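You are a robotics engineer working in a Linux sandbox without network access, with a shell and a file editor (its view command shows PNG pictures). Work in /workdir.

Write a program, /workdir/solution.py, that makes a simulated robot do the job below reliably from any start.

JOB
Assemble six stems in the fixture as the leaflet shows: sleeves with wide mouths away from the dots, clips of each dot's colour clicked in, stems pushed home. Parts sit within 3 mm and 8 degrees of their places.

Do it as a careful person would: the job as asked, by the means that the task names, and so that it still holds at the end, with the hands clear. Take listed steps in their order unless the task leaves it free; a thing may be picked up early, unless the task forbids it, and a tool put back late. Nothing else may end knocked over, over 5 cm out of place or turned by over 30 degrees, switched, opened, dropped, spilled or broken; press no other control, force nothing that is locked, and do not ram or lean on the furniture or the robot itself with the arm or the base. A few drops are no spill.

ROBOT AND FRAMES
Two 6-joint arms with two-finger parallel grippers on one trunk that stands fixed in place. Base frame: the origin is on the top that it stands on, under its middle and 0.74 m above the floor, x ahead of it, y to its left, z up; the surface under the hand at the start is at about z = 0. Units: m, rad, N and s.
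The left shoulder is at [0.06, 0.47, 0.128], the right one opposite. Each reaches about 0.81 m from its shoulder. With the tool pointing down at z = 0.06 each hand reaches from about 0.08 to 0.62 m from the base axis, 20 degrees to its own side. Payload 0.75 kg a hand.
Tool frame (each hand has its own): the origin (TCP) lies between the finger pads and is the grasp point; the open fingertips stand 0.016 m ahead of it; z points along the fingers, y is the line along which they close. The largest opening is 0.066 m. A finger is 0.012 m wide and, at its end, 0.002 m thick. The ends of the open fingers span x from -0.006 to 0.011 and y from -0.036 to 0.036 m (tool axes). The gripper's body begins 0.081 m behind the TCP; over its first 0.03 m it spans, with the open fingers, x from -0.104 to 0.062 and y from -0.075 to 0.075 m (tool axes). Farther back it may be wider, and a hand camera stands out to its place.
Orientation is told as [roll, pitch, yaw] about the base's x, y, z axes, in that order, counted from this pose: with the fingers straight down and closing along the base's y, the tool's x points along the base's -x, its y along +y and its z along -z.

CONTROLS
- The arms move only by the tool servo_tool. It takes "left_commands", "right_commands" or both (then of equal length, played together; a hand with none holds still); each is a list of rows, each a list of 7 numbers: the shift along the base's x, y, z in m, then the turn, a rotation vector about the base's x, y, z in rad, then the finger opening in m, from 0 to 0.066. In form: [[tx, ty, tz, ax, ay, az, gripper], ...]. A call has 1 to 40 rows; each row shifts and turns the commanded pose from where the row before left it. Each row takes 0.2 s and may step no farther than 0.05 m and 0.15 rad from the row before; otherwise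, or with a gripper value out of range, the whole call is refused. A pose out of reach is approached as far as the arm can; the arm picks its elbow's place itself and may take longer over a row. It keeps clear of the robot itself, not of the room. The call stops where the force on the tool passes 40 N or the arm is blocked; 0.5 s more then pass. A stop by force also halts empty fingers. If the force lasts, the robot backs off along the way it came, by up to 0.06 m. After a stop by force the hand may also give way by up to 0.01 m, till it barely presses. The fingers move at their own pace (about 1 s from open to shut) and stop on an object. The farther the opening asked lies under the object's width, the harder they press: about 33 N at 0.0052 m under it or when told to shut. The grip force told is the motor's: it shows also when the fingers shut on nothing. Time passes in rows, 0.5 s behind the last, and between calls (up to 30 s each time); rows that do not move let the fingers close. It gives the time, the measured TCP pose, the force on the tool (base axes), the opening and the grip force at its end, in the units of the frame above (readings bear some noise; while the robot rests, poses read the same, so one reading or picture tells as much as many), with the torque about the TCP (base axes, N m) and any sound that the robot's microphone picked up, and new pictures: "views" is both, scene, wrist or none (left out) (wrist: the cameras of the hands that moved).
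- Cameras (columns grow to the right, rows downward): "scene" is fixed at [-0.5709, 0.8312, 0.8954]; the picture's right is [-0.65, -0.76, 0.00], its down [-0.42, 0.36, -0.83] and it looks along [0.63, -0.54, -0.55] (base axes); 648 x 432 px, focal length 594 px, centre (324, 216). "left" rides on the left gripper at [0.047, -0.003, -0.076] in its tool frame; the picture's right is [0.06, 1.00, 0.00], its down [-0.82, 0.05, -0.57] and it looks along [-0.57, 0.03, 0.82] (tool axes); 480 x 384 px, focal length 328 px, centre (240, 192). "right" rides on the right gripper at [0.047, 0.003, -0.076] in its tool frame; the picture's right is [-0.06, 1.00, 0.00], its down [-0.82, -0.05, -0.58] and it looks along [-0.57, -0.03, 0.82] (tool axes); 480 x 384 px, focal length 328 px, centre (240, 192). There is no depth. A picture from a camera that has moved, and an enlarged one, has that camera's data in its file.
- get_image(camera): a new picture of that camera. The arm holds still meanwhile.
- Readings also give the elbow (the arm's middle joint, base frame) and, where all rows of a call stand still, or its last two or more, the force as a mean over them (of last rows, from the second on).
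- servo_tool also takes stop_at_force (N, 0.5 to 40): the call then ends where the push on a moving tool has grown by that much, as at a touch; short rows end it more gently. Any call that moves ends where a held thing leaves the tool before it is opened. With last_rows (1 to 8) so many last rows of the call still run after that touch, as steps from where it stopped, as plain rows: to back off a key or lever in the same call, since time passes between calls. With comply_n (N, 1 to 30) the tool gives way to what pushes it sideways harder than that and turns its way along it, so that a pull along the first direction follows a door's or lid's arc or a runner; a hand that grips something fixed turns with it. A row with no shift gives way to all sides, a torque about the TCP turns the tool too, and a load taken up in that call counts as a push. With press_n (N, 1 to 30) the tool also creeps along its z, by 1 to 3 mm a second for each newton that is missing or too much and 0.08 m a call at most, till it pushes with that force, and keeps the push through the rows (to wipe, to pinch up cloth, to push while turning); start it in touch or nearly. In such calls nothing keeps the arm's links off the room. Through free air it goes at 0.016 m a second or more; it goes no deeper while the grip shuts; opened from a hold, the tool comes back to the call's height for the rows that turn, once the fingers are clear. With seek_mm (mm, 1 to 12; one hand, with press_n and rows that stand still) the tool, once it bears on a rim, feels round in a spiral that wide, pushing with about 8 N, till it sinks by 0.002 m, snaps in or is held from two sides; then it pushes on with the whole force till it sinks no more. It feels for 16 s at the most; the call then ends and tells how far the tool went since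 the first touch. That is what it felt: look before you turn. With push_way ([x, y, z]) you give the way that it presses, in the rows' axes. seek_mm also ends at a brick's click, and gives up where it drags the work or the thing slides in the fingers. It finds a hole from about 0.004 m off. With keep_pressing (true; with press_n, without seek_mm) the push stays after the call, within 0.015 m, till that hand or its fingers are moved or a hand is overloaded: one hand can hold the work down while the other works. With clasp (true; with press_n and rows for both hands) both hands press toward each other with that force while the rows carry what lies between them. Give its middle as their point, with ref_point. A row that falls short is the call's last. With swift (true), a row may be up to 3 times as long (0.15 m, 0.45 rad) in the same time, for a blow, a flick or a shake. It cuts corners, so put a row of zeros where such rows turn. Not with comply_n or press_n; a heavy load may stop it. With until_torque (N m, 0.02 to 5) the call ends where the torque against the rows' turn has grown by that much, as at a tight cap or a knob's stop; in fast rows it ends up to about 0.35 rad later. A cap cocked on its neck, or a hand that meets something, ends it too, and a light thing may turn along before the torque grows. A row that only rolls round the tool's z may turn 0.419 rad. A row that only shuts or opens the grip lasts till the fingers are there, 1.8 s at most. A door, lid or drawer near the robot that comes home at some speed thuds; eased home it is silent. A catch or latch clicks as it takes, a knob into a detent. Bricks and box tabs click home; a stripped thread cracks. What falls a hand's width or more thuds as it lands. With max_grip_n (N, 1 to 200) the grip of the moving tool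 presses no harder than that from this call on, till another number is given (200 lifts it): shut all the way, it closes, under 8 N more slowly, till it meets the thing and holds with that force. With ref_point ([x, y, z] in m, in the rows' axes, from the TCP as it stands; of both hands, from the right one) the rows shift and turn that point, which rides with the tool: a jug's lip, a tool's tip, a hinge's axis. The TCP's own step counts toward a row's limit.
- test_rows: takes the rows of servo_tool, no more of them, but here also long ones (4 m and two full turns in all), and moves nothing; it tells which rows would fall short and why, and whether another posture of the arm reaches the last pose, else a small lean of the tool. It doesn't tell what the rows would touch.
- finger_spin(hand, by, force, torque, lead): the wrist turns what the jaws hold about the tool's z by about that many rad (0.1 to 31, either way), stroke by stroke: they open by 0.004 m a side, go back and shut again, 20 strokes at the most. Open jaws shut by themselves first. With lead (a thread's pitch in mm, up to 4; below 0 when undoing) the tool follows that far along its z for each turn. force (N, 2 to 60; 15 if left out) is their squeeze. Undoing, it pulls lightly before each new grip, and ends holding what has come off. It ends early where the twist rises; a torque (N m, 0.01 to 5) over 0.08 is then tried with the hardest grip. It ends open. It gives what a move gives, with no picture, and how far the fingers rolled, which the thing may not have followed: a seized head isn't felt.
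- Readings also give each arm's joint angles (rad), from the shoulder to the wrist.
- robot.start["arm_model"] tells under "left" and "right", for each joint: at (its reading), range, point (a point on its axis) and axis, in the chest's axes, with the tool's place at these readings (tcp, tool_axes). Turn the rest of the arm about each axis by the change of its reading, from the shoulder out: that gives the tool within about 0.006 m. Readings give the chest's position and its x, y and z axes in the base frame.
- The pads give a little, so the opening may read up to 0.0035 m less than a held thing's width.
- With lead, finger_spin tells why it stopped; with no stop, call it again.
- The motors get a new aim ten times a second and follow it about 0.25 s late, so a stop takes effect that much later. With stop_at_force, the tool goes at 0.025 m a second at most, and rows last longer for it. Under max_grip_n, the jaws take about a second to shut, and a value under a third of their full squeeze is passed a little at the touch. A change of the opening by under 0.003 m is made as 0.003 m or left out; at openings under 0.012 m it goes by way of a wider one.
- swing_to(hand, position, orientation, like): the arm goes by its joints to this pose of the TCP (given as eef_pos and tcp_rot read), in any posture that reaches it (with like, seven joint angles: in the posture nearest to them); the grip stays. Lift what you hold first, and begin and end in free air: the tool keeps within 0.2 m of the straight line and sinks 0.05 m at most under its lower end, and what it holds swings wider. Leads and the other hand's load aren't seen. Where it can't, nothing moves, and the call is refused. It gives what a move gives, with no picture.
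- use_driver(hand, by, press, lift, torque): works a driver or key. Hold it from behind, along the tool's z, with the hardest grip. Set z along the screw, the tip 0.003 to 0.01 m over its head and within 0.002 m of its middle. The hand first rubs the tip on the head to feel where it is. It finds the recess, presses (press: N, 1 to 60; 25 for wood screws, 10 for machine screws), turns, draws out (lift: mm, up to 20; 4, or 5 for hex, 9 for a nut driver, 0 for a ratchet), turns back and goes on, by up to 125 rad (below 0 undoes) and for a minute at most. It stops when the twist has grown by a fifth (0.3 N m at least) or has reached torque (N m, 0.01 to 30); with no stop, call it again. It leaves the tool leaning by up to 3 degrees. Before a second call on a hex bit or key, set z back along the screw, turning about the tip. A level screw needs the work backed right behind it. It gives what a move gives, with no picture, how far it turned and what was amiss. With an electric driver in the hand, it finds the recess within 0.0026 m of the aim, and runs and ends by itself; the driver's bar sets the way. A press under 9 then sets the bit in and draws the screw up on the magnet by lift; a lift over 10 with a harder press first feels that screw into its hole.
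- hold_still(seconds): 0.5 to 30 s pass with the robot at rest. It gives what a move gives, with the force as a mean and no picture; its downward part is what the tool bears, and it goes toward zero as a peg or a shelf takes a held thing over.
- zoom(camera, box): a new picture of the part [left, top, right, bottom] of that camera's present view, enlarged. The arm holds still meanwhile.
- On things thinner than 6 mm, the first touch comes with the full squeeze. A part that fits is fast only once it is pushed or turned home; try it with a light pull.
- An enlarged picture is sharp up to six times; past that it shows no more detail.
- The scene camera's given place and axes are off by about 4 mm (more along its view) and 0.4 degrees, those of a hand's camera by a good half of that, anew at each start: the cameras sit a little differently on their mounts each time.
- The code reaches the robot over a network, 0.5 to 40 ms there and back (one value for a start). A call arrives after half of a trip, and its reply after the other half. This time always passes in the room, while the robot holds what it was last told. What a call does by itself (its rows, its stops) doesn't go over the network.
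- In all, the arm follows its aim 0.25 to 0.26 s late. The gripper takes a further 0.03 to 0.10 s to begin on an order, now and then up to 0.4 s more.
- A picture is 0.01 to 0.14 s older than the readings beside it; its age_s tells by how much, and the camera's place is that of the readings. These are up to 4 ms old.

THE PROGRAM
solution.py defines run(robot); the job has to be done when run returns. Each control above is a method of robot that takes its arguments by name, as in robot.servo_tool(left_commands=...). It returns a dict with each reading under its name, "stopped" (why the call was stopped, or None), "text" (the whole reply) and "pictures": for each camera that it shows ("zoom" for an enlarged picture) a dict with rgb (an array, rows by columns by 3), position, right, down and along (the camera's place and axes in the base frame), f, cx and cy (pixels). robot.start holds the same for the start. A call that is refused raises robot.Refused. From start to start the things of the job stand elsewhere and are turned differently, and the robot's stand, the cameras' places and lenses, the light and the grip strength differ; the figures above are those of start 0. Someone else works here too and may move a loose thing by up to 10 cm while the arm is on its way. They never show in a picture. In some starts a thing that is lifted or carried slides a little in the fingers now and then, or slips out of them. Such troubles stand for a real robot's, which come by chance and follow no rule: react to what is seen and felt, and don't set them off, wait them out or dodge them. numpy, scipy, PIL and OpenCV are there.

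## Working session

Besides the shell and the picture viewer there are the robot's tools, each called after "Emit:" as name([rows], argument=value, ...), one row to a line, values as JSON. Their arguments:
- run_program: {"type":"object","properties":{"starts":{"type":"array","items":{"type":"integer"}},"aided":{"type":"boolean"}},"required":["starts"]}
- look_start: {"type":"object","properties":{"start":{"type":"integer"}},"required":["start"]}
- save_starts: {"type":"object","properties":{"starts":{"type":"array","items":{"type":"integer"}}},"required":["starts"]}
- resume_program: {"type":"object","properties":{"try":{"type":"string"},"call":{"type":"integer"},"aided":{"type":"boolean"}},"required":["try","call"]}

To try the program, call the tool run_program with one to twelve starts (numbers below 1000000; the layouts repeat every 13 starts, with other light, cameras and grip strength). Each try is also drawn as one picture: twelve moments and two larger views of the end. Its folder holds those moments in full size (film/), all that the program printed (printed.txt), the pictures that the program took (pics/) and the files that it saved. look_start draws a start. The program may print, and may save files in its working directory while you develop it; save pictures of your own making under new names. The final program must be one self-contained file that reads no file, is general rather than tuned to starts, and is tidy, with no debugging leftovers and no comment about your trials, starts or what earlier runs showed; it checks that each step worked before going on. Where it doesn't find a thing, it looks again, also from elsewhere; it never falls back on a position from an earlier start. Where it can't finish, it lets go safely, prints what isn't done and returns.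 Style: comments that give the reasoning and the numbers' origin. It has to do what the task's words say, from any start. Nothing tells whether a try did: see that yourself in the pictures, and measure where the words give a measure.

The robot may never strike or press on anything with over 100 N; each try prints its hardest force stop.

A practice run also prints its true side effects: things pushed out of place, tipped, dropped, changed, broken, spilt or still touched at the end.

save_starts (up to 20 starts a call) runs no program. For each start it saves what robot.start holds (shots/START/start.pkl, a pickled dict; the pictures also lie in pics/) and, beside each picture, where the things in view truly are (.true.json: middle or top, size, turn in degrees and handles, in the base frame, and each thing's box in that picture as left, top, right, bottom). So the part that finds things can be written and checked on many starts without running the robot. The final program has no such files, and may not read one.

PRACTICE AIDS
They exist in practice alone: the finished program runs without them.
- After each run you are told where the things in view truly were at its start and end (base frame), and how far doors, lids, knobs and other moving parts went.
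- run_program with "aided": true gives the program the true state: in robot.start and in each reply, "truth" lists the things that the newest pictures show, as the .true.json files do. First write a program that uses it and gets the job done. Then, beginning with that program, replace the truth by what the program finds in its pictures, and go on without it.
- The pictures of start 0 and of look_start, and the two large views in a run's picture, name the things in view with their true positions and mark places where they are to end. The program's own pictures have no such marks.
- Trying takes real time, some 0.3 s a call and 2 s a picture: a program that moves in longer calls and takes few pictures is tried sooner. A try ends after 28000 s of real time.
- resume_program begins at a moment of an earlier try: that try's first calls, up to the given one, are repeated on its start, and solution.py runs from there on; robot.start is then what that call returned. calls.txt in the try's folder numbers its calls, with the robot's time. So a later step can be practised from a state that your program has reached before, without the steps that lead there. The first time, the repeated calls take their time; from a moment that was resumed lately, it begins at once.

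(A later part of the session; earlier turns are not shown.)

```bash
cd /workdir; sed -n 1,320p dev/p6_job.py
```

```text
# ----------------------------------------------------------------------------- the job

UP = np.array([0, 0, 1.0])
EXACT = np.zeros(6)
HOME = 32.7         # a stem's middle along its sleeve when its collar meets the wide mouth
BORE_PLAY = 2.5     # the bore is this much wider than the stem all round, so the stem lies low
CLIP_SEAT = 12.2    # a clip's middle over the sleeve's axis once it has clicked in,
CLIP_PROUD = 3.5    # and how much higher it lies on the catches before that
TILT = 6 * DEG      # lifts a sleeve's narrow end 10 mm over its wide one, clear of the posts
TRIES = 8           # at each step
SEARCHES = 8        # of the whole table, in all


class Bay:
    def __init__(self, number):
        self.number, self.x = number, bay_x(number)
        # The sleeve's narrow end, and with it the clip's roller, points to the dot.
        self.seat = shift(self.x, 0, SEAT) @ turn(z=-90 * DEG)
        self.colour = None
        self.sleeve = self.clip = self.stem = None      # the poses of the parts that are in it
        self.clicked = self.home = False

    @property
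    def pocket(self):
        """Where a clip lies before it is pressed in."""
        return self.sleeve @ shift(POCKET, 0, CLIP_SEAT + CLIP_PROUD)

    def contents(self):
        return [(kind.shape, place) for kind, place in ((SLEEVE, self.sleeve), (CLIPS.get(self.colour), self.clip), (STEM, self.stem))
                if place is not None]

    def lacks(self):
        """The steps that are still to do here."""
        return [step for step, done in (("sleeve", self.sleeve is not None), ("clip", self.clicked), ("stem", self.home)) if not done]


class Job:
    def __init__(self, robot):
        self.arms = [Arm(robot, "right"), Arm(robot, "left")]
        self.plan = Planner(self.arms)
        self.bays = [Bay(number) for number in range(6)]
        self.busy = self.arms[0]            # the one arm that is not parked
        self.holds = {}                     # by a kind's name, the grasps that will fit the next one
        self.searches = 0
        self.failures = (Mishap, robot.Refused, np.linalg.LinAlgError)

    # ---- getting about

    def park(self, arm):
        arm.opening = 66.0
        self.move(arm, arm.base @ hand_pose(400, np.sign(arm.pivots[0, 1]) * 430, 200))

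    def move(self, arm, goal):
        """Up, across and down."""
        for hand in self.plan.route(arm, goal):
            error = gap(arm.hand, hand)
            if norm(error[:3]) > 8 or norm(error[3:]) > 3 * DEG:
                arm.go(hand)

    def travel(self, arm, goal):
        if self.busy is not arm:
            self.park(self.busy)
        self.busy = arm
        self.move(arm, goal)

    def view(self, arm, point, distance, **options):
        """A picture of this point, or None if this arm can't get one."""
        hand = self.plan.viewpoint(arm, np.array(point, float), distance, **options)
        if hand is None:
            return None
        arm.opening = 66.0
        try:
            self.travel(arm, hand)
        except self.failures:
            return None
        return arm.picture()

    def blockers(self, arm, x=0.0, reach=1.5 * PITCH, but=None):
        """The load, and the parts in the bays within reach of x, but for the one at that pose."""
        things = [(shape, place) for bay in self.bays if abs(bay.x - x) < reach for shape, place in bay.contents() if place is not but]
        return things + ([(arm.load.kind.shape, arm.hand @ arm.held)] if arm.load else [])

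    def see_fixture(self, arm, picture):
        return arm.locate(picture, FIXTURE, [np.eye(4)], EXACT, self.blockers(arm, reach=np.inf)) is not None

    def see_fitted(self, arm, picture, kind, guesses, loose, but):
        blockers = self.blockers(arm, guesses[0][0, 3], but=but) + [(FIXTURE, np.eye(4))]
        return arm.locate(picture, kind.shape, guesses, loose, blockers)

    def resee_sleeve(self, arm, picture, bay, loose):
        place = self.see_fitted(arm, picture, SLEEVE, [bay.sleeve], loose, bay.sleeve)
        if place is not None:
            bay.sleeve = place

    # ---- finding things

    def spots(self, arm):
        """Points that, seen from 380 mm, cover this arm's half of the table."""
        side = np.sign(arm.pivots[0, 1])
        return [apply(arm.base, (x, side * y, 0))
                for x, y in ((310, 200), (530, 260), (530, 440), (290, 420), (70, 250), (110, 70))]

    def find_fixture(self):
        """Make the fixture the world's origin. Both arms have to reach it, so begin between them."""
        for arm in self.arms:
            for point in [(330, 0, 0)] + self.spots(arm):
                picture = self.view(arm, point, 380)
                for patch in picture.patches(arm.camera, "grey", 295, 165, PLATE)[:3] if picture else []:
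                    best = max((arm.sight(picture, FIXTURE, level(patch, 0) @ turn(z=end), spread(10, 10, 0, 0, 0, 3))
                                for end in (0, np.pi)), key=lambda s: s.merit)
                    # The bays are all alike, so a fit that is one bay off looks nearly as good.
                    best = max((arm.sight(picture, FIXTURE, level(best.pose) @ shift(x), spread(5, 5, 0, 0, 0, 1))
                                for x in (-PITCH, 0, PITCH)), key=lambda s: s.merit)
                    if best.score > 0.5:
                        return arm, level(best.pose)
        raise Mishap("the fixture is nowhere to be seen")

    def calibrate(self, arm):
        """Show the filter the fixture from several sides, and read the dots meanwhile."""
        facing, seen = -np.sign(arm.pivots[0, 1]), 0
        for x, distance, yaw in ((0, 330, 90), (-40, 250, 30), (40, 210, 75), (-80, 220, -15)):
            picture = self.view(arm, (x, -facing * 30, BEAM), distance, yaws=facing * (yaw + np.array([0, 15])))
            if picture and self.see_fixture(arm, picture):
                seen += 1
                self.read_dots(arm, picture)
        if seen < 2:
            raise Mishap(f"the {arm.side} camera does not make out the fixture")

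    def read_dots(self, arm, picture):
        disc = np.array([(x, y, 0) for x in (-4, 0, 4) for y in (-4, 0, 4)])
        for bay, colour in product(self.bays, CLIPS):
            if picture.share(colour, apply(inv(arm.camera), disc + (bay.x, DOT_Y, PLATE))) > 0.85:
                bay.colour = colour

    def find_leaflet(self, arm):
        """It stands right behind the fixture, and the wall 40 mm behind its top. Until it is
        found, all of that strip counts as taken."""
        picture = self.view(arm, (230, 0, 60), 480, yaws=(-30, -15, 0, 15, 30))
        place = picture and arm.locate(picture, LEAFLET, [shift(175)], spread(8, 25, 0.5, 0.2, 0.5, 3))
        if place is not None:
            self.plan.room[0] = (place @ turn(y=30 * DEG), (0, -210, 0), (60, 210, 304))

    def identify(self, arm, picture, part, loose, habit=1.05):
        """The best sighting of a part near its pose, any way round and in any rest; on the rack
        it can only be upright. Where two fit about equally, it is taken to be upright, and by
        the factor `habit` to lie as it was believed to."""
        blockers = self.blockers(arm, part.pose[0, 3]) + [(FIXTURE, np.eye(4))] if part.floor is None else []
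        rests = part.kind.rests[:1] if part.floor == RACK else part.kind.rests
        sightings = [(arm.sight(picture, part.kind.shape, part.ground @ turn(z=end * DEG), loose, blockers, rest),
                      (1.1 if rest is rests[0] else 1) * (habit if rest is part.rest and not end else 1))
                     for rest in rests for end in range(0, 360, 90 if part.small else 180)]
        return max(sightings, key=lambda pair: pair[0].merit * pair[1])[0]

    def scan(self, arm, picture, kinds):
        """Add the parts of these kinds that lie about in this picture to the list."""
        plan, eye = self.plan, arm.camera[:3, 3]
        for kind in kinds:
            for patch in picture.patches(arm.camera, kind.shape.colour, kind.length, kind.width, kind.rests[0][2, 3])[:8]:
                part = Part(kind, patch, 0)
                racked = shift(*(eye - patch[:3, 3]) * RACK / (eye[2] - patch[2, 3])) @ patch
                ring = apply(inv(arm.camera) @ racked, [(15 * np.cos(a), 15 * np.sin(a), -3) for a in np.arange(16) * np.pi / 8])
                if part.small and picture.share("wood", ring) > 0.5:
                    part = Part(kind, racked, RACK)
                middle = level(part.pose, 5)[None, :3, 3]
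                if min(plan.distances(arm, middle, False), clearance(middle, plan.bench[:1])) < 0:
                    continue
                best = self.identify(arm, arm.picture(part.pose[:3, 3]) if part.small else picture, part,
                                     spread(2 + kind.length / 30, 3, 0.3, 0.5, 0.3, 1 + 200 / kind.length))
                found = Part(kind, best.pose, part.floor, best.score * best.whole)
                same = [other for other in plan.loose if other.kind is kind and
                        (np.abs(apply(inv(other.frame), found.pose[:3, 3])[:2]) < (kind.length * 0.7 + 8, 20)).all()]
                if best.score > ENOUGH and best.whole > 0.6 and all(other.score < found.score for other in same):
                    plan.loose = [other for other in plan.loose if other not in same] + [found]

    def survey(self, arm):
        for point in self.spots(arm):
            picture = self.view(arm, point, 380)
            if picture:
                self.scan(arm, picture, [SLEEVE, STEM, *CLIPS.values()])

    def look_for(self, arm, kind, point):
        picture = self.view(arm, point, 300)
        if picture:
            self.scan(arm, picture, [kind])

    def find_lost(self, arm, kind, place):
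        """Look for a part that has left the fingers at this pose. Unless it turns up on the
        table, it may have come to rest on the fixture below, at any of its levels."""
        known = len(self.plan.loose)
        self.look_for(arm, kind, place[:3, 3] * (1, 1, 0))
        if len(self.plan.loose) > known or clearance(level(place, 0)[None, :3, 3], self.plan.bench[:1])[0] > kind.length / 2:
            return
        picture = self.view(arm, level(place, SEAT)[:3, 3], 220)
        if picture and self.see_fixture(arm, picture):
            best = max((self.identify(arm, picture, Part(kind, level(place, z) @ kind.rests[0]), spread(10, 10, 4, 10, 6, 8))
                        for z in (PLATE, BEAM, POSTS, SEAT + SLEEVE_AXIS)), key=lambda sighting: sighting.merit)
            if best.score > ENOUGH:
                self.plan.loose.append(Part(kind, best.pose))

    def search(self, kind):
        """Look the table over again until a part of this kind turns up, each time from
        other viewpoints."""
        self.searches += 1
        if self.searches > SEARCHES:
            raise Mishap(f"no {kind.name} is to be found")
        offset, distance = ((0, 340), (70, 270), (-70, 270))[self.searches % 3]
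        for arm in sorted(self.arms, key=lambda arm: arm is not self.busy):
            for point in self.spots(arm):
                picture = self.view(arm, point + (offset, offset / 2, 0), distance)
                if picture:
                    self.scan(arm, picture, [kind])
                if any(part.kind is kind for part in self.plan.loose):
                    return

    def prepare(self):
        for arm in self.arms:
            self.park(arm)
        for arm in self.arms:
            if not (arm.find_mount() or self.view(arm, self.spots(arm)[0], 300) and arm.find_mount()):
                raise Mishap(f"the {arm.side} camera does not make out its fingers")
        first, fixture = self.find_fixture()
        self.plan.bench = [(np.eye(4), (-150, -100, -20), (150, 68, PLATE)), (np.eye(4), (-141, -58, 0), (141, 58, 62))]
        self.plan.room = [(shift(165) @ turn(y=30 * DEG), (0, -260, 0), (60, 260, 304)),
                          (shift(365), (0, -2000, 0), (500, 2000, 2000))]
        for arm in self.arms:
            arm.anchor(inv(fixture), spread(25, 25, 0, 0, 0, 4) if arm is first else spread(4, 4, 0, 0, 0, 1))
        for arm in sorted(self.arms, key=lambda arm: arm is not first):
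            arm.base = first.base
            self.calibrate(arm)
            if arm is first:
                self.find_leaflet(arm)
            self.survey(arm)
        # The rack reaches 25 mm to each side of every clip on it.
        self.plan.bench += [(part.ground, (-22, -26, -40), (22, 26, -3)) for part in self.plan.loose if part.floor]
        if not all(bay.colour for bay in self.bays):
            raise Mishap("the colours of the dots can't be read")

    # ---- taking a part

    def choose(self, kind):
        """A part of this kind, and the grasp and arm to fit it with, or else to move it. First
        come those that are perched or have tumbled, or lie next to the fixture, where stems
        will stick out; then the awkward ones, since the near bays leave more choice."""
        plan, options = self.plan, []
        for part in [part for part in plan.loose if part.kind is kind]:
            grasp, arm = plan.useful_grasp(part, self.holds[kind.name], 8)
            urgency = 200 * (part.floor is None) + 100 * (not part.upright) + 50 * part.handled + 30 * (np.abs(part.pose[:2, 3]) < 170).all()
            options.append((urgency + (grasp.cost if arm else -1), part, grasp, arm))
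        for _, part, grasp, arm in sorted(options, key=lambda option: -option[0]):
            if arm is None:
                grasp, arm = plan.grasp(part, dict.fromkeys(self.arms, makeshifts(kind)))
            if arm:
                return part, grasp, arm
            plan.loose.remove(part)
        return None

    def pick(self, part, grasp, arm):
        """One try at taking a part. It is looked at twice on the way down, as it may have been moved."""
        planned, rest, arm.opening = part.frame, part.rest, 66.0
        self.travel(arm, self.plan.above(arm, planned @ grasp.hand))
        # How far it may be off in height, roll and pitch. A clip's size tells little of its height.
        tilts = (0.3, 0.5, 0.3) if part.floor is not None else (0.3, 8, 8) if part.small else (2, 8, 4)
        for first in (True, False):
            picture = arm.picture(part.pose[:3, 3] if part.small else None)
            if first:
                # Among the fixture's many edges a wrong way round fits more easily by chance.
                habit = 2 if part.floor is None else 1.05
                place = arm.believe(self.identify(arm, picture, part, spread(7, 7, *tilts, 4 + 4 * part.small), habit))
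            else:
                place = arm.believe(arm.sight(picture, part.kind.shape, part.frame, spread(2, 2, *tilts, 2), (), inv(part.frame) @ part.pose))
            if place is None:
                self.plan.loose.remove(part)
                arm.bad_poses.append(arm.hand)
                return self.find_lost(arm, part.kind, part.pose)
            part.put(place)
            if (part.rest is not rest or not near(part.frame, planned, spread(15, 15, 15, 8, 8, 8))
                    or self.plan.cost(arm, [part.frame @ grasp.hand]) == np.inf):
                return None         # to be planned anew
            if first:
                arm.go(part.frame @ grasp.hand @ shift(z=-30))
        self.close_on(part, grasp, arm)

    def close_on(self, part, grasp, arm):
        kind, hand = part.kind, part.frame @ grasp.hand
        arm.opening = grasp.opening
        arm.go(hand @ shift(z=-16), 8)
        arm.go(hand @ shift(z=-9), 8)
        arm.settle(hand @ shift(z=-9), (1.5, 3))
        if kind is STEM and part.floor == 0:
            # A thin rod's picture tells little about its height, so feel for the table.
            arm.feel(hand[:3, 2], 20)
            part.pose = shift(z=apply(arm.hand, fingers(grasp.opening))[:, 2].min() - 0.3) @ part.pose
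        else:
            arm.go(hand, 8)
            arm.settle(hand, (1.5, 1.2), 2)
        arm.grip(0)
        if not (kind.fits(arm.width) if grasp.square else arm.holding):
            arm.grip(grasp.opening)
            raise Mishap(f"the fingers did not close on the {kind.name}")
        self.plan.loose.remove(part)
        arm.take(part, pinched(inv(arm.hand) @ part.pose), grasp)
        arm.go(shift(z=16) @ arm.hand, 15)
        arm.go(self.plan.above(arm, arm.hand), 25)

    def put_down(self, arm, holds):
        """Lay the load where it can be taken with one of these holds, if any are given."""
        part = self.plan.handy_spot(arm, holds)
        if part is None:
            raise Mishap(f"there is no room to put the {arm.load.kind.name} down")
        hand = part.pose @ inv(arm.held)
        self.travel(arm, self.plan.above(arm, hand))
        arm.go(hand @ shift(z=-20), 25)
        arm.check_grip()
        self.lower(arm, shift(z=0.5) @ hand)
        self.let_go(arm, 30)
        part.handled = True
        self.plan.loose.append(part)
```

```bash
cd /workdir; sed -n 321,602p dev/p6_job.py; cat dev/hooks.py; cat tmp/off.py
```

```text
    def lower(self, arm, hand):
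        arm.go(shift(z=8) @ hand, 8)
        arm.go(shift(z=3) @ hand, 4)
        arm.settle(hand, (6, 1), 3)

    def fetch(self, kind, places):
        """The arm that holds a part of this kind ready for these places; it fetches one unless
        it still does. One that has given trouble twice is put down and taken afresh."""
        self.holds[kind.name] = self.plan.holds(kind, places)
        for _ in range(16):
            arm = self.busy
            if arm.load and arm.load.kind is kind and arm.grasp.square and arm.troubles < 2:
                return arm
            if arm.load:
                self.put_down(arm, self.holds[arm.load.kind.name])
            choice = self.choose(kind)
            if choice:
                self.pick(*choice)
            else:
                self.search(kind)
        raise Mishap(f"no {kind.name} can be taken")

    def see_load(self, arm, picture, loose):
        arm.check_grip()
        kind, arm.held = arm.load.kind, pinched(arm.held)
        if not kind.fits(arm.width):
            arm.grasp = arm.grasp._replace(square=False)
            raise Mishap(f"the {kind.name} has turned in the fingers")
        # The fingers hide too much of a clip to tell a slide from a chance fit, but it can't be far off.
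        held = arm.locate_held(picture, kind.shape, arm.follow_tip(picture) if kind is STEM else arm.held, loose,
                               slides=1 if arm.load.small else 3)
        if held is not None:
            arm.held = held
        elif not arm.load.small:
            raise Mishap(f"the {kind.name} can't be made out between the fingers")

    def bring(self, arm, place, bay, height):
        """Carry the load over its place and take bearings from a row of the bay's posts."""
        arm.check_grip()
        hand = shift(z=height) @ place @ inv(arm.held)
        hands = [arm.aimed(hand, np.array([bay.x, y, POSTS])) for y in (-48, 48)]
        self.travel(arm, self.plan.easiest(arm, sorted(hands, key=lambda other: norm(gap(hand, other))) + [hand]))
        picture = arm.picture()
        if not arm.load.small:
            self.see_load(arm, picture, spread(2, 0.7, 2, 1, 4, 1.5))
        if not self.see_fixture(arm, picture):
            raise Mishap("the fixture can't be made out")
        return picture

    def let_go(self, arm, rise):
        arm.relax()
        arm.grip(arm.grasp.opening)
        arm.load = None
        arm.go(arm.hand @ shift(z=-rise), 15)

    def look_at(self, arm, point, z):
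        """Open wide, rise to this height and take a picture of the point."""
        arm.opening = 66.0
        hand = raised(arm.hand, z)
        arm.go(self.plan.easiest(arm, [arm.aimed(hand, point), hand, shift(*(arm.base[:3, 1] * np.sign(arm.pivots[0, 1]) * 40)) @ hand]))
        picture = arm.picture()
        self.see_fixture(arm, picture)
        return picture

    # ---- the sleeves

    def fit_sleeve(self, bay):
        arm = self.fetch(SLEEVE, [bay.seat, bay.seat @ shift(z=26) @ turn(y=-TILT)])
        self.bring(arm, bay.seat @ turn(y=-TILT), bay, 50)
        self.seat_sleeve(arm, bay.seat)
        self.let_go(arm, 30)
        self.check_sleeve(arm, self.look_at(arm, bay.seat[:3, 3] + 20 * arm.hand[:3, 0] * (1, 1, 0), CRUISE), bay)

    def seat_sleeve(self, arm, seat):
        """The cradle leaves 0.7 mm at the ends, less than the arm's scatter. So the wide end goes
        in first, on a slant that brings it up to its stops. Pressed down there, the sleeve levels
        between the pads; were the hand to level it, joints would turn back and make it swerve."""
        def hand_at(x, z):
            return seat @ shift(x, 0, z) @ turn(y=-TILT) @ inv(arm.held)

        def proud():
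            return arm.hand[2, 3] - hand_at(0, 0)[2, 3]

        for x, z, pace in ((10, 27, 25), (6.5, 18, 8), (3, 11, 4)):
            arm.go(hand_at(x, z), pace)
        arm.go(hand_at(-2.5, 5), 3, touching=True)
        for _ in range(4):
            if proud() > 0.5:
                arm.lean(-4 * UP - 1.5 * seat[:3, 0])
        if proud() > 4:
            raise Mishap("the sleeve is caught on the posts")

    def check_sleeve(self, arm, picture, bay):
        place = self.see_fitted(arm, picture, SLEEVE, [bay.seat @ turn(x=roll * DEG) for roll in (0, -30, 30)],
                                spread(1.5, 1.5, 1.5, 8, 2, 2), bay.sleeve)
        if not near(place, bay.seat, spread(2, 2, 2.5, 6, 2.5, 2.5)):
            bay.sleeve, bay.home = None, False
            self.plan.loose.append(Part(SLEEVE, bay.seat if place is None else place))
            raise Mishap("the sleeve does not sit in its cradle")
        bay.sleeve = place

    # ---- the clips

    def fit_clip(self, bay):
        kind = CLIPS[bay.colour]
        arm = self.fetch(kind, [shift(z=z) @ bay.pocket for z in (0, 20)])
        self.resee_sleeve(arm, self.bring(arm, bay.pocket, bay, 32), bay, spread(0.7, 0.7, 0.3, 1.5, 0.3, 0.5))
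        arm.sounds = ""
        self.lay_clip(arm, bay)
        clip = self.see_clip(arm, bay)
        if near(clip, bay.pocket, spread(2.3, 2, 4.5, 12, 12, 10)):
            if "snap" in arm.sounds or self.press(arm, clip):
                bay.clip, bay.clicked = bay.pocket @ shift(z=-CLIP_PROUD), True
                return
            arm.grip(kind.opening)
            clip = self.see_clip(arm, bay)
        if clip is None:
            self.find_lost(arm, kind, bay.pocket)
        else:
            self.plan.loose.append(Part(kind, clip))
        raise Mishap("the clip has not clicked in")

    def lay_clip(self, arm, bay):
        """The pocket leaves 1 mm all round. The clip is set down firmly, lest it drop and hop."""
        for z in (15, 8):
            arm.go(shift(z=z) @ bay.pocket @ inv(arm.held), 15)
        picture = arm.picture()
        self.see_load(arm, picture, spread(0.5, 0.3, 0.8, 1, 2, 1))
        self.resee_sleeve(arm, picture, bay, spread(0.5, 0.5, 0.3, 1, 0.3, 0.3))
        hand = bay.pocket @ inv(arm.held)
        arm.sink(shift(z=4) @ hand)
        arm.settle(shift(z=3) @ hand, (0.8, 2.5))
        arm.sink(shift(z=-3) @ hand, touching=True)
        self.let_go(arm, 14)

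    def see_clip(self, arm, bay):
        picture = arm.picture()
        self.resee_sleeve(arm, picture, bay, spread(0.7, 0.7, 0.3, 2, 0.3, 0.5))
        guess = bay.pocket @ shift(z=-CLIP_PROUD * ("snap" in arm.sounds))
        return arm.locate(picture, CLIPS[bay.colour].shape, [guess, guess @ turn(z=np.pi)], spread(2, 1.5, 0.5, 6, 6, 6))

    def press(self, arm, clip):
        """Press on the clip with the shut fingertips, 4 N more at a time, until it clicks. In
        the grip it would only slide."""
        hand = arm.hand
        corner = max(((x, 0, 0) for x in (-5, 5)), key=lambda c: -apply(hand, c)[2])
        corner = np.array(corner) * min(1, abs(hand[2, 0]) / 0.1)
        hand = shift(*(apply(clip, (0, 0, CLIP_MIDDLE)) - apply(hand, corner))) @ hand
        arm.grip(0)
        arm.go(shift(z=5) @ hand, 8)
        arm.settle(shift(z=4) @ hand, (1.2, 2.5), 2)
        arm.sink(shift(z=-1) @ hand)
        for _ in range(7):
            if "snap" not in arm.sounds:
                arm.lean(-4 * UP)
        arm.go(shift(z=25) @ arm.hand, 15)
        return "snap" in arm.sounds

    # ---- the stems

    def fit_stem(self, bay):
        if bay.stem is None:
            self.thread(bay)
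        self.push_home(self.arms[1], bay)

    def thread(self, bay):
        def stem_at(tip):
            # Aim 1 mm high: a sleeve that is lifted falls back, one that is pressed is levered out.
            return level(bay.sleeve) @ shift(tip - 108, 0, 1)

        arm = self.fetch(STEM, [shift(z=20) @ stem_at(70), stem_at(-90)])
        # The fingers stop 15 mm short of the sleeve's mouth.
        last = min(85, -66 + 108 - inv(arm.held)[0, 3])
        self.resee_sleeve(arm, self.bring(arm, stem_at(last), bay, 50), bay, spread(0.7, 0.7, 0.3, 1.5, 0.3, 0.5))
        arm.go(shift(z=30) @ stem_at(-95) @ inv(arm.held))
        arm.go(stem_at(-80) @ inv(arm.held), 15)
        for _ in range(3):
            arm.go(stem_at(-68) @ inv(arm.held), 15)
            picture = arm.picture()
            self.see_load(arm, picture, spread(1, 0.5, 0.7, 1, 1, 0.7))
            self.see_fixture(arm, picture)      # first, since the rings of the mouth look alike
            self.resee_sleeve(arm, picture, bay, spread(0.5, 0.5, 0.3, 1, 0.3, 0.3))
            if norm(apply(inv(stem_at(-68)) @ arm.hand @ arm.held, (108, 0, 0))[1:]) < 4:
                break
        # Only ever forwards: a joint that turns back makes the hand swerve. The steps are
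        # short at the mouth, so that a miss is felt before it pushes hard.
        for tip in np.r_[-60, -53, -46, np.linspace(-38, last, 9)]:
            arm.go(stem_at(tip) @ inv(arm.held), 8)
            lag = -(inv(stem_at(tip)) @ arm.hand @ arm.held)[0, 3]
            if lag > 5 and tip < 50:
                for back in np.arange(tip - lag - 12, -90, -15):
                    arm.go(stem_at(back) @ inv(arm.held), 8)
                raise Mishap("the stem is stuck")
        bay.stem = arm.hand @ arm.held
        self.let_go(arm, 18)

    def push_home(self, arm, bay):
        """Push the head with the fingers' front edges, which leaves the stem free to follow the
        bore. Leaning back by 20 degrees makes these edges upright."""
        axis = level(bay.sleeve)
        head = apply(inv(axis) @ bay.stem, (-108, 0, 0))[0]

        def hand_at(x, z=-9):
            return axis @ hand_pose(x, 0, z, 0, -20 * DEG)

        if arm is not self.busy or norm(gap(arm.hand, hand_at(head))[:3]) > 120:
            self.travel(arm, self.plan.above(arm, hand_at(head - 32)))
        arm.opening = 6.0
        arm.go(hand_at(head - 32, 14))
        for x in np.linspace(min(head - 22, -100), -88, max(int((-88 - head) / 15), 0) + 3):
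            arm.go(hand_at(x), 8)
        forwards = axis[:3, 0]
        arm.feel(forwards, 18)
        arm.lean(10 * forwards)
        arm.go(hand_at(-100, 0), 10)
        arm.go(hand_at(-100, 25), 15)
        bay.stem = axis @ shift(HOME, 0, -BORE_PLAY)
        picture = self.look_at(arm, apply(axis, (-55, 0, 0)), CRUISE)
        self.check_sleeve(arm, picture, bay)
        home = level(bay.sleeve) @ shift(HOME, 0, -BORE_PLAY)
        place = self.see_fitted(arm, picture, STEM, [home], spread(4, 1, 0.3, 2, 0.2, 1), bay.stem)
        if not near(place, home, spread(2, 2.5, 2.5, 8, 4, 4)):
            bay.stem = home @ shift(-60) if place is None else place
            raise Mishap("the stem is not home")
        bay.home = True
        self.plan.bench.append((home, (-108, -9, -40), (108, 9, 7)))

    # ---- the whole

    def recover(self):
        """Get the hand into free air, and see where a lost part has got to."""
        arm, lost = self.busy, None
        if arm.load and not arm.holding:
            lost, arm.load = (arm.load.kind, arm.hand @ arm.held), None
        arm.troubles += 1
        arm.bad_poses.append(arm.hand)
        arm.go(self.plan.above(arm, arm.hand), 20)
        if lost:
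            self.find_lost(arm, *lost)

    def attempt(self, goal, bay):
        """Do this step in this bay, and before it any earlier one that has come undone."""
        steps, mishap = {"sleeve": self.fit_sleeve, "clip": self.fit_clip, "stem": self.fit_stem}, None
        for _ in range(TRIES):
            try:
                if mishap:
                    self.recover()
                while goal in bay.lacks():
                    steps[bay.lacks()[0]](bay)
                return
            except self.failures as error:
                mishap = error
                print(f"Bay {bay.number + 1}: {mishap}.")
        raise Mishap(f"bay {bay.number + 1} can't be finished")

    def withdraw(self):
        """Lay down what is still in the fingers, and get clear of the work."""
        for _ in range(3):
            with suppress(*self.failures):
                if self.busy.load:
                    self.recover()
                if self.busy.load:
                    self.put_down(self.busy, None)
                return self.park(self.busy)

    def run(self):
        """The leaflet's order: the nearest bay whole, then five sleeves, five clips, five stems."""
        first, *others = self.bays
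        try:
            self.prepare()
            for bays in ([first], others):
                for goal, bay in product(("sleeve", "clip", "stem"), bays):
                    self.attempt(goal, bay)
        except self.failures as error:
            print(f"Giving up: {error}.")
        self.withdraw()
        missing = [f"the {step} in bay {bay.number + 1}" for bay in self.bays for step in bay.lacks()]
        print(f"Not done: {', '.join(missing)}." if missing else "All six stems are assembled.")


def run(robot):
    Job(robot).run()

# ============================== development hooks
import pickle, time, sys, os, warnings
warnings.simplefilter('ignore')
np.set_printoptions(suppress=True, linewidth=220, precision=2)
_log = open('log.txt', 'a', buffering=1)
_raw = open('raw.pkl', 'ab')
DBG = dict(calls=0, pics=0, clock=0, truth=None, save=True)
def log(*a): print(f"[{DBG['calls']} {DBG['clock']:.0f}s]", *a, file=_log)
def fmt(T):
    e = Rotation.from_matrix(T[:3, :3]).as_euler('xyz') / DEG
    return f"({T[0,3]:.1f},{T[1,3]:.1f},{T[2,3]:.1f}|{e[0]:.1f},{e[1]:.1f},{e[2]:.1f})"
def fmh(T): return fmt(T @ pose(DOWN))
class Spy:
    def __init__(s, r): pickle.dump({a: b for a, b in r.start.items() if a != 'pictures'}, open('start.pkl', 'wb')); s.r = r; s.start = r.start; s.Refused = r.Refused
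    def __getattr__(s, n):
        f = getattr(s.r, n)
        def g(**k):
            if n == 'servo_tool': flush_pics()
            DBG['calls'] += 1; r = f(**k); DBG['clock'] = r.get('clock', DBG['clock'])
            if r.get('truth'): DBG['truth'] = r['truth']
            if n == 'servo_tool':
                pickle.dump((DBG['calls'], k, {a: b for a, b in r.items() if a not in ('pictures', 'truth', 'text')}), _raw); _raw.flush()
                h = 'left' if 'left_commands' in k else 'right'; rows = np.array(k[h + '_commands'])
                ex = {a: b for a, b in r.items() if not (a.startswith(('left_', 'right_', 'chest', 'stops so', 'stopped in')) or a.endswith('z of') or a in ('clock', 'text', 'pictures', 'truth', 'arm_model') or b is None)}
                more = [l for l in r['text'].split('\n') if l and not l.startswith(('left', 'right', 'chest', 'clock', 'truth', 'heard', 'stop'))]
                if more: ex['text'] = more
                log(' ', h[0], len(rows), (rows[:, :3].sum(0) * 1000).round(1), f"g{rows[-1,6]*1000:.0f}", {a: b for a, b in k.items() if 'commands' not in a and a != 'views'} or '', '->', (np.array(r[h + '_eef_pos']) * 1000).round(1), 'F', r[h + '_force'], f"w{r[h+'_gripper_width']*1000:.1f}", ex or '')
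            return r
        return g
_pinit = Picture.__init__
def _pi(s, data):
    _pinit(s, data); DBG['pics'] += 1; s.n = DBG['calls']; s.data = data; s.ms = []; s.truth = DBG['truth']
Picture.__init__ = _pi
_minit = Match.__init__
NAMES = {id(FIXTURE): 'fix', id(SLEEVE.shape): 'sleeve', id(STEM.shape): 'stem', id(LEAFLET): 'leaf', **{id(k.shape): 'clip' for k in CLIPS.values()}}
def _mi(s, picture, shape, guess, cov, blockers=()):
    t = time.time(); _minit(s, picture, shape, guess, cov, blockers); name = NAMES.get(id(shape), 'other')
    d = twist(inv(guess) @ s.pose); d[3:] /= DEG
    picture.ms.append(dict(name=name, colour=shape.colour, guess=guess, cov=cov, pose=s.pose, score=s.score, merit=s.merit, blockers=[(NAMES.get(id(a)), b) for a, b in blockers], px=s._view(s.pose)[0]))
    log(f"   match {name} pic{picture.n} score {s.score:.2f} n {s.seen} d {d.round(1)} wh {s.whole:.2f} m {s.merit:.3g} {time.time()-t:.2f}s")
    if picture not in PENDING: PENDING.append(picture)
PENDING = []
def flush_pics():
    while PENDING:
        picture = PENDING.pop()
        if not DBG['save']: continue
        over = cv2.resize(cv2.convertScaleAbs(picture.rgb, alpha=1.35), None, fx=2, fy=2, interpolation=cv2.INTER_CUBIC)
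        for m in picture.ms:
            if any(o['name'] == m['name'] and o['merit'] > m['merit'] and norm(o['pose'][:3, 3] - m['pose'][:3, 3]) < 30 for o in picture.ms): continue
            px = m['px']
            for u in ((px[picture.shows(px)] + .5) * 2 - .5).round().astype(int): over[u[1]:u[1] + 2, u[0]:u[0] + 2] = dict(fix=(0, 255, 255), sleeve=(255, 255, 0)).get(m['name'], (255, 255, 255))
        os.makedirs('o', exist_ok=True); cv2.imwrite(f'o/{picture.n}.jpg', over[..., ::-1])
        pickle.dump(dict(data={k: v for k, v in picture.data.items() if k != 'rgb'}, png=cv2.imencode('.png', picture.rgb)[1], free=np.packbits(picture.free), ms=[{k: v for k, v in m.items() if k != 'px'} for m in picture.ms], arm=getattr(picture, 'arm', None), truth=picture.truth), open(f'o/{picture.n}.pkl', 'wb'))
Match.__init__ = _mi
_apic = Arm.picture
def _ap(s, *a, **k):
    p = _apic(s, *a, **k); p.arm = dict(side=s.side, hand=s.hand, mount=s.mount, q=s.q, width=s.width, base=s.base); return p
Arm.picture = _ap
def snap(arm, name, box=None):
    r = arm.robot.get_image(camera=arm.side) if box is None else arm.robot.zoom(camera=arm.side, box=box)
    cv2.imwrite(name + '.png', list(r['pictures'].values())[0]['rgb'][..., ::-1])
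def truth(kind): return [t for t in DBG['truth'] if kind in t['name']]
def brief(kind): return [(t['centre'], t['yaw'], t['tilt'], t['foot_top_z']) for t in truth(kind) if t['centre'][2] > 0.028]
def tpose(t): return shift(*np.array(t['centre']) * 1000) @ turn(z=t['yaw'] * DEG)
GLOB = dict(FIXTURE=FIXTURE, SLEEVE=SLEEVE, STEM=STEM, **{'c' + k: v for k, v in CLIPS.items()})
GLOB.update({f'{k}r{i}': r for k, v in list(GLOB.items()) if k != 'FIXTURE' for i, r in enumerate(v.rests)})
CLS = dict(Bay=Bay, Picture=Picture, Job=Job, Arm=Arm, Planner=Planner, Part=Part, Grasp=Grasp)
def _flat(o, seen):
    for k, v in GLOB.items():
        if o is v: return ('#g', k)
    if isinstance(o, Spy): return ('#r',)
    if isinstance(o, Grasp): return ('#t', [_flat(v, seen) for v in o])
    if isinstance(o, Picture): return ('#o', 'Picture', id(o), {k: ('#v', getattr(o, k)) for k in ('f', 'centre', 'size')})
    if type(o).__name__ in CLS:
        if id(o) in seen: return ('#ref', id(o))
        seen.add(id(o)); return ('#o', type(o).__name__, id(o), {k: _flat(v, seen) for k, v in o.__dict__.items() if k != 'failures'})
    if isinstance(o, dict): return ('#d', [(_flat(k, seen), _flat(v, seen)) for k, v in o.items()])
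    if isinstance(o, (list, tuple)): return ('#l' if isinstance(o, list) else '#u', [_flat(v, seen) for v in o])
    return ('#v', o)
def _unflat(f, robot, seen):
    u = lambda x: _unflat(x, robot, seen); t = f[0]
    if t == '#g': return GLOB[f[1]]
    if t == '#r': return robot
    if t == '#t': return Grasp(*map(u, f[1]))
    if t == '#ref': return seen[f[1]]
    if t == '#o':
        o = seen[f[2]] = CLS[f[1]].__new__(CLS[f[1]]); o.__dict__.update({k: u(v) for k, v in f[3].items()}); return o
    if t == '#d': return {u(k): u(v) for k, v in f[1]}
    if t == '#l': return [u(v) for v in f[1]]
    if t == '#u': return tuple(u(v) for v in f[1])
    return f[1]
def save_job(job, name):
    os.makedirs('ck', exist_ok=True); pickle.dump((_flat(job, set()), DBG['calls']), open(f'ck/{name}.pkl', 'wb')); log('CHECKPOINT', name, DBG['calls'])
def load_job(robot, f):
    d, DBG['calls'] = pickle.load(open(f, 'rb')); old = _unflat(d, robot, {})
    job = Job(robot); fresh = job.arms; job.__dict__.update(old.__dict__)
    for a, b in zip(job.arms, fresh):
        a.__dict__.update({k: v for k, v in b.__dict__.items() if k not in a.__dict__}); a._note(robot.start)
    return job
def wrap(cls, name, before=None, after=None):
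    f = getattr(cls, name)
    def g(*a, **k):
        if before: before(*a, **k)
        r = f(*a, **k)
        if after: after(r, *a, **k)
        return r
    setattr(cls, name, g)
T0 = time.time()
def _loc(r, a, p, shape, guesses, *b, **k):
    log('  located', NAMES.get(id(shape)), 'NONE' if r is None else fmt(r), 'hand', fmh(a.hand))
wrap(Arm, 'believe', after=lambda r, a, s: log('  located', 'NONE' if r is None else fmt(r), f'score {s.score:.2f}', 'hand', fmh(a.hand)))
wrap(Arm, 'locate_held', after=lambda r, a, p, shape, guess, *b, **k: log('  held', fmt(pose(DOWN) @ guess), '->', 'NONE' if r is None else fmt(pose(DOWN) @ r)))
wrap(Arm, 'go', after=lambda r, a, h, *b, **k: log('  go', fmh(h), 'off', gap(h, a.hand)[:3].round(1)))
wrap(Arm, 'lean', after=lambda r, a, e: log('  lean', e.round(0), fmh(a.hand)))
wrap(Arm, 'feel', after=lambda r, a, *b, **k: log('  felt', r, fmh(a.hand)))
wrap(Job, 'scan', after=lambda r, j, *b: log(' known', [(p.kind.name, p.pose[:2, 3].round().astype(int).tolist(), int(heading(p.ground) / DEG), int(np.arccos(p.rest[2, 2]) / DEG), round(float(p.score), 2)) for p in j.plan.loose]))
wrap(Job, 'prepare', after=lambda r, j: log('PREPARED', ''.join(b.colour[0] for b in j.bays), len(j.plan.loose), fmt(inv(j.arms[0].base)), fmt(inv(j.arms[1].base)), [(p.kind.name[:2], *p.pose[:3, 3].round().astype(int).tolist(), round(float(p.score), 2)) for p in j.plan.loose]))
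wrap(Job, 'choose', after=lambda r, j, *b: log(' CHOSE', r and (r[0].kind.name, fmt(r[0].pose), r[2].side, round(float(r[1].cost), 1), fmh(r[1].hand), 'square' if r[1].square else 'SHUNT')))
def _att(j, step, bay, *b):
    save_job(j, f'{step}{bay.number}'); log('STEP', step, bay.number, f'real {time.time()-T0:.0f}s')
wrap(Job, 'attempt', before=_att)
_merr = Mishap.__init__
def _mm(s, *a): _merr(s, *a); log('MISHAP', *a); DBG['mishap'] = True
Mishap.__init__ = _mm
def allthings(robot):
    r = robot.get_image(camera='scene'); cv2.imwrite(f"scene{DBG['calls']}.jpg", r['pictures']['scene']['rgb'][..., ::-1])
    return [(''.join(w[:3] for w in t['name'].split()[-2:]), [int(round(v * 1000)) for v in t['centre']], t['yaw'], t['tilt']) for t in r.get('truth') or []]
def _rec(j, *b):
    if DBG['truth']: log('TRUTH', allthings(j.busy.robot))
wrap(Job, 'recover', before=_rec)
wrap(Job, 'run', after=lambda r, j: DBG['truth'] and log('FINAL', allthings(j.busy.robot)))
def _chk(r, j, a, p, bay):
    if DBG['truth']: log('  TRUE', [(t['name'].split()[-1], [int(round(v * 1000)) for v in t['centre']], t['yaw'], t['tilt']) for t in DBG['truth'] if t['centre'][2] > 0.028 and abs(t['centre'][0] * 1000 - apply(inv(a.base), (bay.x, 0, 0))[0]) < 24])
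wrap(Job, 'check_sleeve', after=_chk)
_run = run
def run(robot):
    try: main(Spy(robot))
    finally: flush_pics(); log('END', f'real {time.time()-T0:.0f}s')
main = _run
import sys,pickle,os; os.chdir('/workdir/tmp'); sys.path.insert(0,'/workdir/tmp')
from sol_h import *
class Fake:
    class Refused(Exception): pass
def job_at(run,ck):
    import glob; r=glob.glob(f'/workdir/runs/{run}*')[0]; f=Fake(); f.start=pickle.load(open(r+'/start.pkl','rb')); return load_job(f,f'{r}/ck/{ck}.pkl')
```

```bash
cd /workdir; cat dev/x13.py | head -60; cat dev/t_mast.py; cat dev/t_mast2.py; cat tmp/sum.sh tmp/r.sh
```

```text
def main(robot):
    import re
    job = Job(robot); arm = job.arms[0]; job.park(arm)
    rng = np.random.default_rng(0); out = []
    now = arm._chain(arm.q)[0]
    while len(out) < 260:
        sw, r, yaw, pitch, roll = rng.uniform(-20, 72), rng.uniform(110, 230), rng.uniform(-180, 180), rng.uniform(-45, 35), rng.choice([0, 0, -20, 20, 40, -40])
        H = lambda r, z: shift(*arm.pivots[0, :2]) @ turn(z=sw * DEG) @ hand_pose(r, 0, z, yaw * DEG, pitch * DEG, roll * DEG)
        a, b, c = H(330, 160), H(r, 160), H(r, 0)
        qa, qb = arm.joints_for(a), arm.joints_for(b)
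        if qa is None or qb is None or abs(qb[5]) > 2.7 or qb[0] > 1.28: continue
        T = lambda h: h @ inv(FINGERTIPS)
        st = arm._steps(arm.q, qa, 1e4); k = len(st) // 4 + 1
        P = [now]
        for s in st: P.append(nudge(P[-1], s))
        P = P[::k] + [P[-1], T(b)]
        rows = [gap(u, v) for u, v in zip(P, P[1:])]; n0 = len(rows)
        rows += [np.r_[0, 0, -5, 0, 0, 0]] * 32
        try: t = robot.test_rows(right_commands=[[*map(float, s[:3] / 1000), *map(float, s[3:]), 0.03] for s in rows])['text']
        except robot.Refused as e: print(e); continue
        if len(out) < 4: print(t)
        out.append((b, n0, t))
    pickle.dump(out, open('probe.pkl', 'wb'))
import sys; sys.path.insert(0,'/workdir/dev')
from t_lay import *
from multiprocessing import Pool
FX={0:365,1:365,2:315,3:365,4:315,5:315,6:315,7:315,8:315,9:365,10:365,11:315,12:315}
def one(i):
    out=[]; n=len(layout(i,FX[i]).plan.loose)
    for k in range(n):
        p=layout(i,FX[i]).plan.loose[k]
        if p.small or p.pose[0,3]+FX[i]>175 or abs(p.pose[1,3])>300: continue
        row=[]
        for off in (-0.04,0,0.04):
            j=layout(i,FX[i]); p=j.plan.loose[k]
            if len(sys.argv)>1: j.plan.bench[1]=(np.eye(4),(-141,-58,0),(141,58,float(sys.argv[1])))
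            for a in j.arms: a.state[0]=off
            t=time.time(); g,a=j.plan.grasp(p,dict.fromkeys(j.arms,makeshifts(p.kind)))
            row.append(f'{a.side[0]}{g.cost:.0f}{fmh(g.hand)}' if a else 'NONE')
        out.append(f'{i} {p.kind.name} ({p.pose[0,3]+FX[i]:.0f},{p.pose[1,3]:.0f},{heading(p.pose)/DEG:.0f}) '+' '.join(row)+f' {time.time()-t:.0f}s')
    return out
if __name__=='__main__':
    with Pool(2) as P:
        for o in P.imap(one,range(13)):
            for l in o: print(l.replace('.0,',',').replace('.0)',')').replace('.0|','|'),flush=True)
import sys; sys.path.insert(0,'/workdir/dev')
from t_lay import *
from multiprocessing import Pool
def ms(kind,rolls,skews,pitches):
    G=[]
    for spot,end,pitch,roll,skew,loss in product(kind.spare_spots,(0,180),pitches,{s*r for r in rolls for s in (-1,1)},{s*r for r in skews for s in (-1,1)},(0,0.1,0.2,0.3)):
        cost=abs(spot)/25+abs(pitch)/12+abs(roll)/6+abs(skew)/10+20*loss
        G.append(Grasp(cost,grasp_pose(spot,end+skew,pitch,kind.depth-loss*kind.width,roll),(kind.gripped+8 if roll else kind.opening)+abs(skew)/3,(spot,end,pitch,roll,skew,loss)))
    return G
def one(a):
    i,x,off=a; row=[]
    for rolls,skews,pitches in (((0,10,36,45),(0,),(0,-15,15,-30,28,-45)),((0,10,36,45),(0,25),(0,-15,15,-30,28,-45)),((0,10,18,28,36,45),(0,),(0,-15,15,-30,28,-45))):
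        j=layout(i,315); p=min(j.plan.loose,key=lambda p:abs(p.pose[0,3]+315-x)+1e3*(p.kind is not SLEEVE))
        for a in j.arms: a.state[0]=off
        g,a=j.plan.grasp(p,dict.fromkeys(j.arms,ms(p.kind,rolls,skews,pitches)))
        row.append(f'{a.side[0]}{g.cost:.0f}{g.square}' if a else 'NONE')
    return f'{i} {off} '+' '.join(row)
if __name__=='__main__':
    with Pool(2) as P:
        for o in P.imap(one,[(i,x,off) for i,x in ((6,84),(8,-14),(7,-4),(4,0),(2,73)) for off in (-0.05,0)]): print(o,flush=True)
#!/bin/bash
# usage: sum.sh run  -> terse account of every start of that run
for d in /workdir/runs/$1_*; do echo "== $(basename $d) $(tail -1 $d/log.txt)"; awk '/ STEP /{st=$4 $5} /MISHAP/{sub(/MISHAP/,""); print "  " st, $0} /SHUNT/{print "  " st, $1, "shunt", $4, $5, $6, $7} /located NONE/{print "  " st, $1, "none", $6}' $d/log.txt | cut -c1-110 | head -${2:-12}; grep -A30 Traceback $d/printed.txt | tail -3; done
#!/bin/bash
# usage: r.sh run from to -> moves between those calls
awk -F'[][]' -v a=$2 -v b=$3 '{split($2,x," "); if (x[1]>=a && x[1]<=b) print}' $(ls -d /workdir/runs/$1* | head -1)/log.txt | grep -v "match\|located (0.0\|TRUTH\|known" | cut -c1-${4:-150}
```

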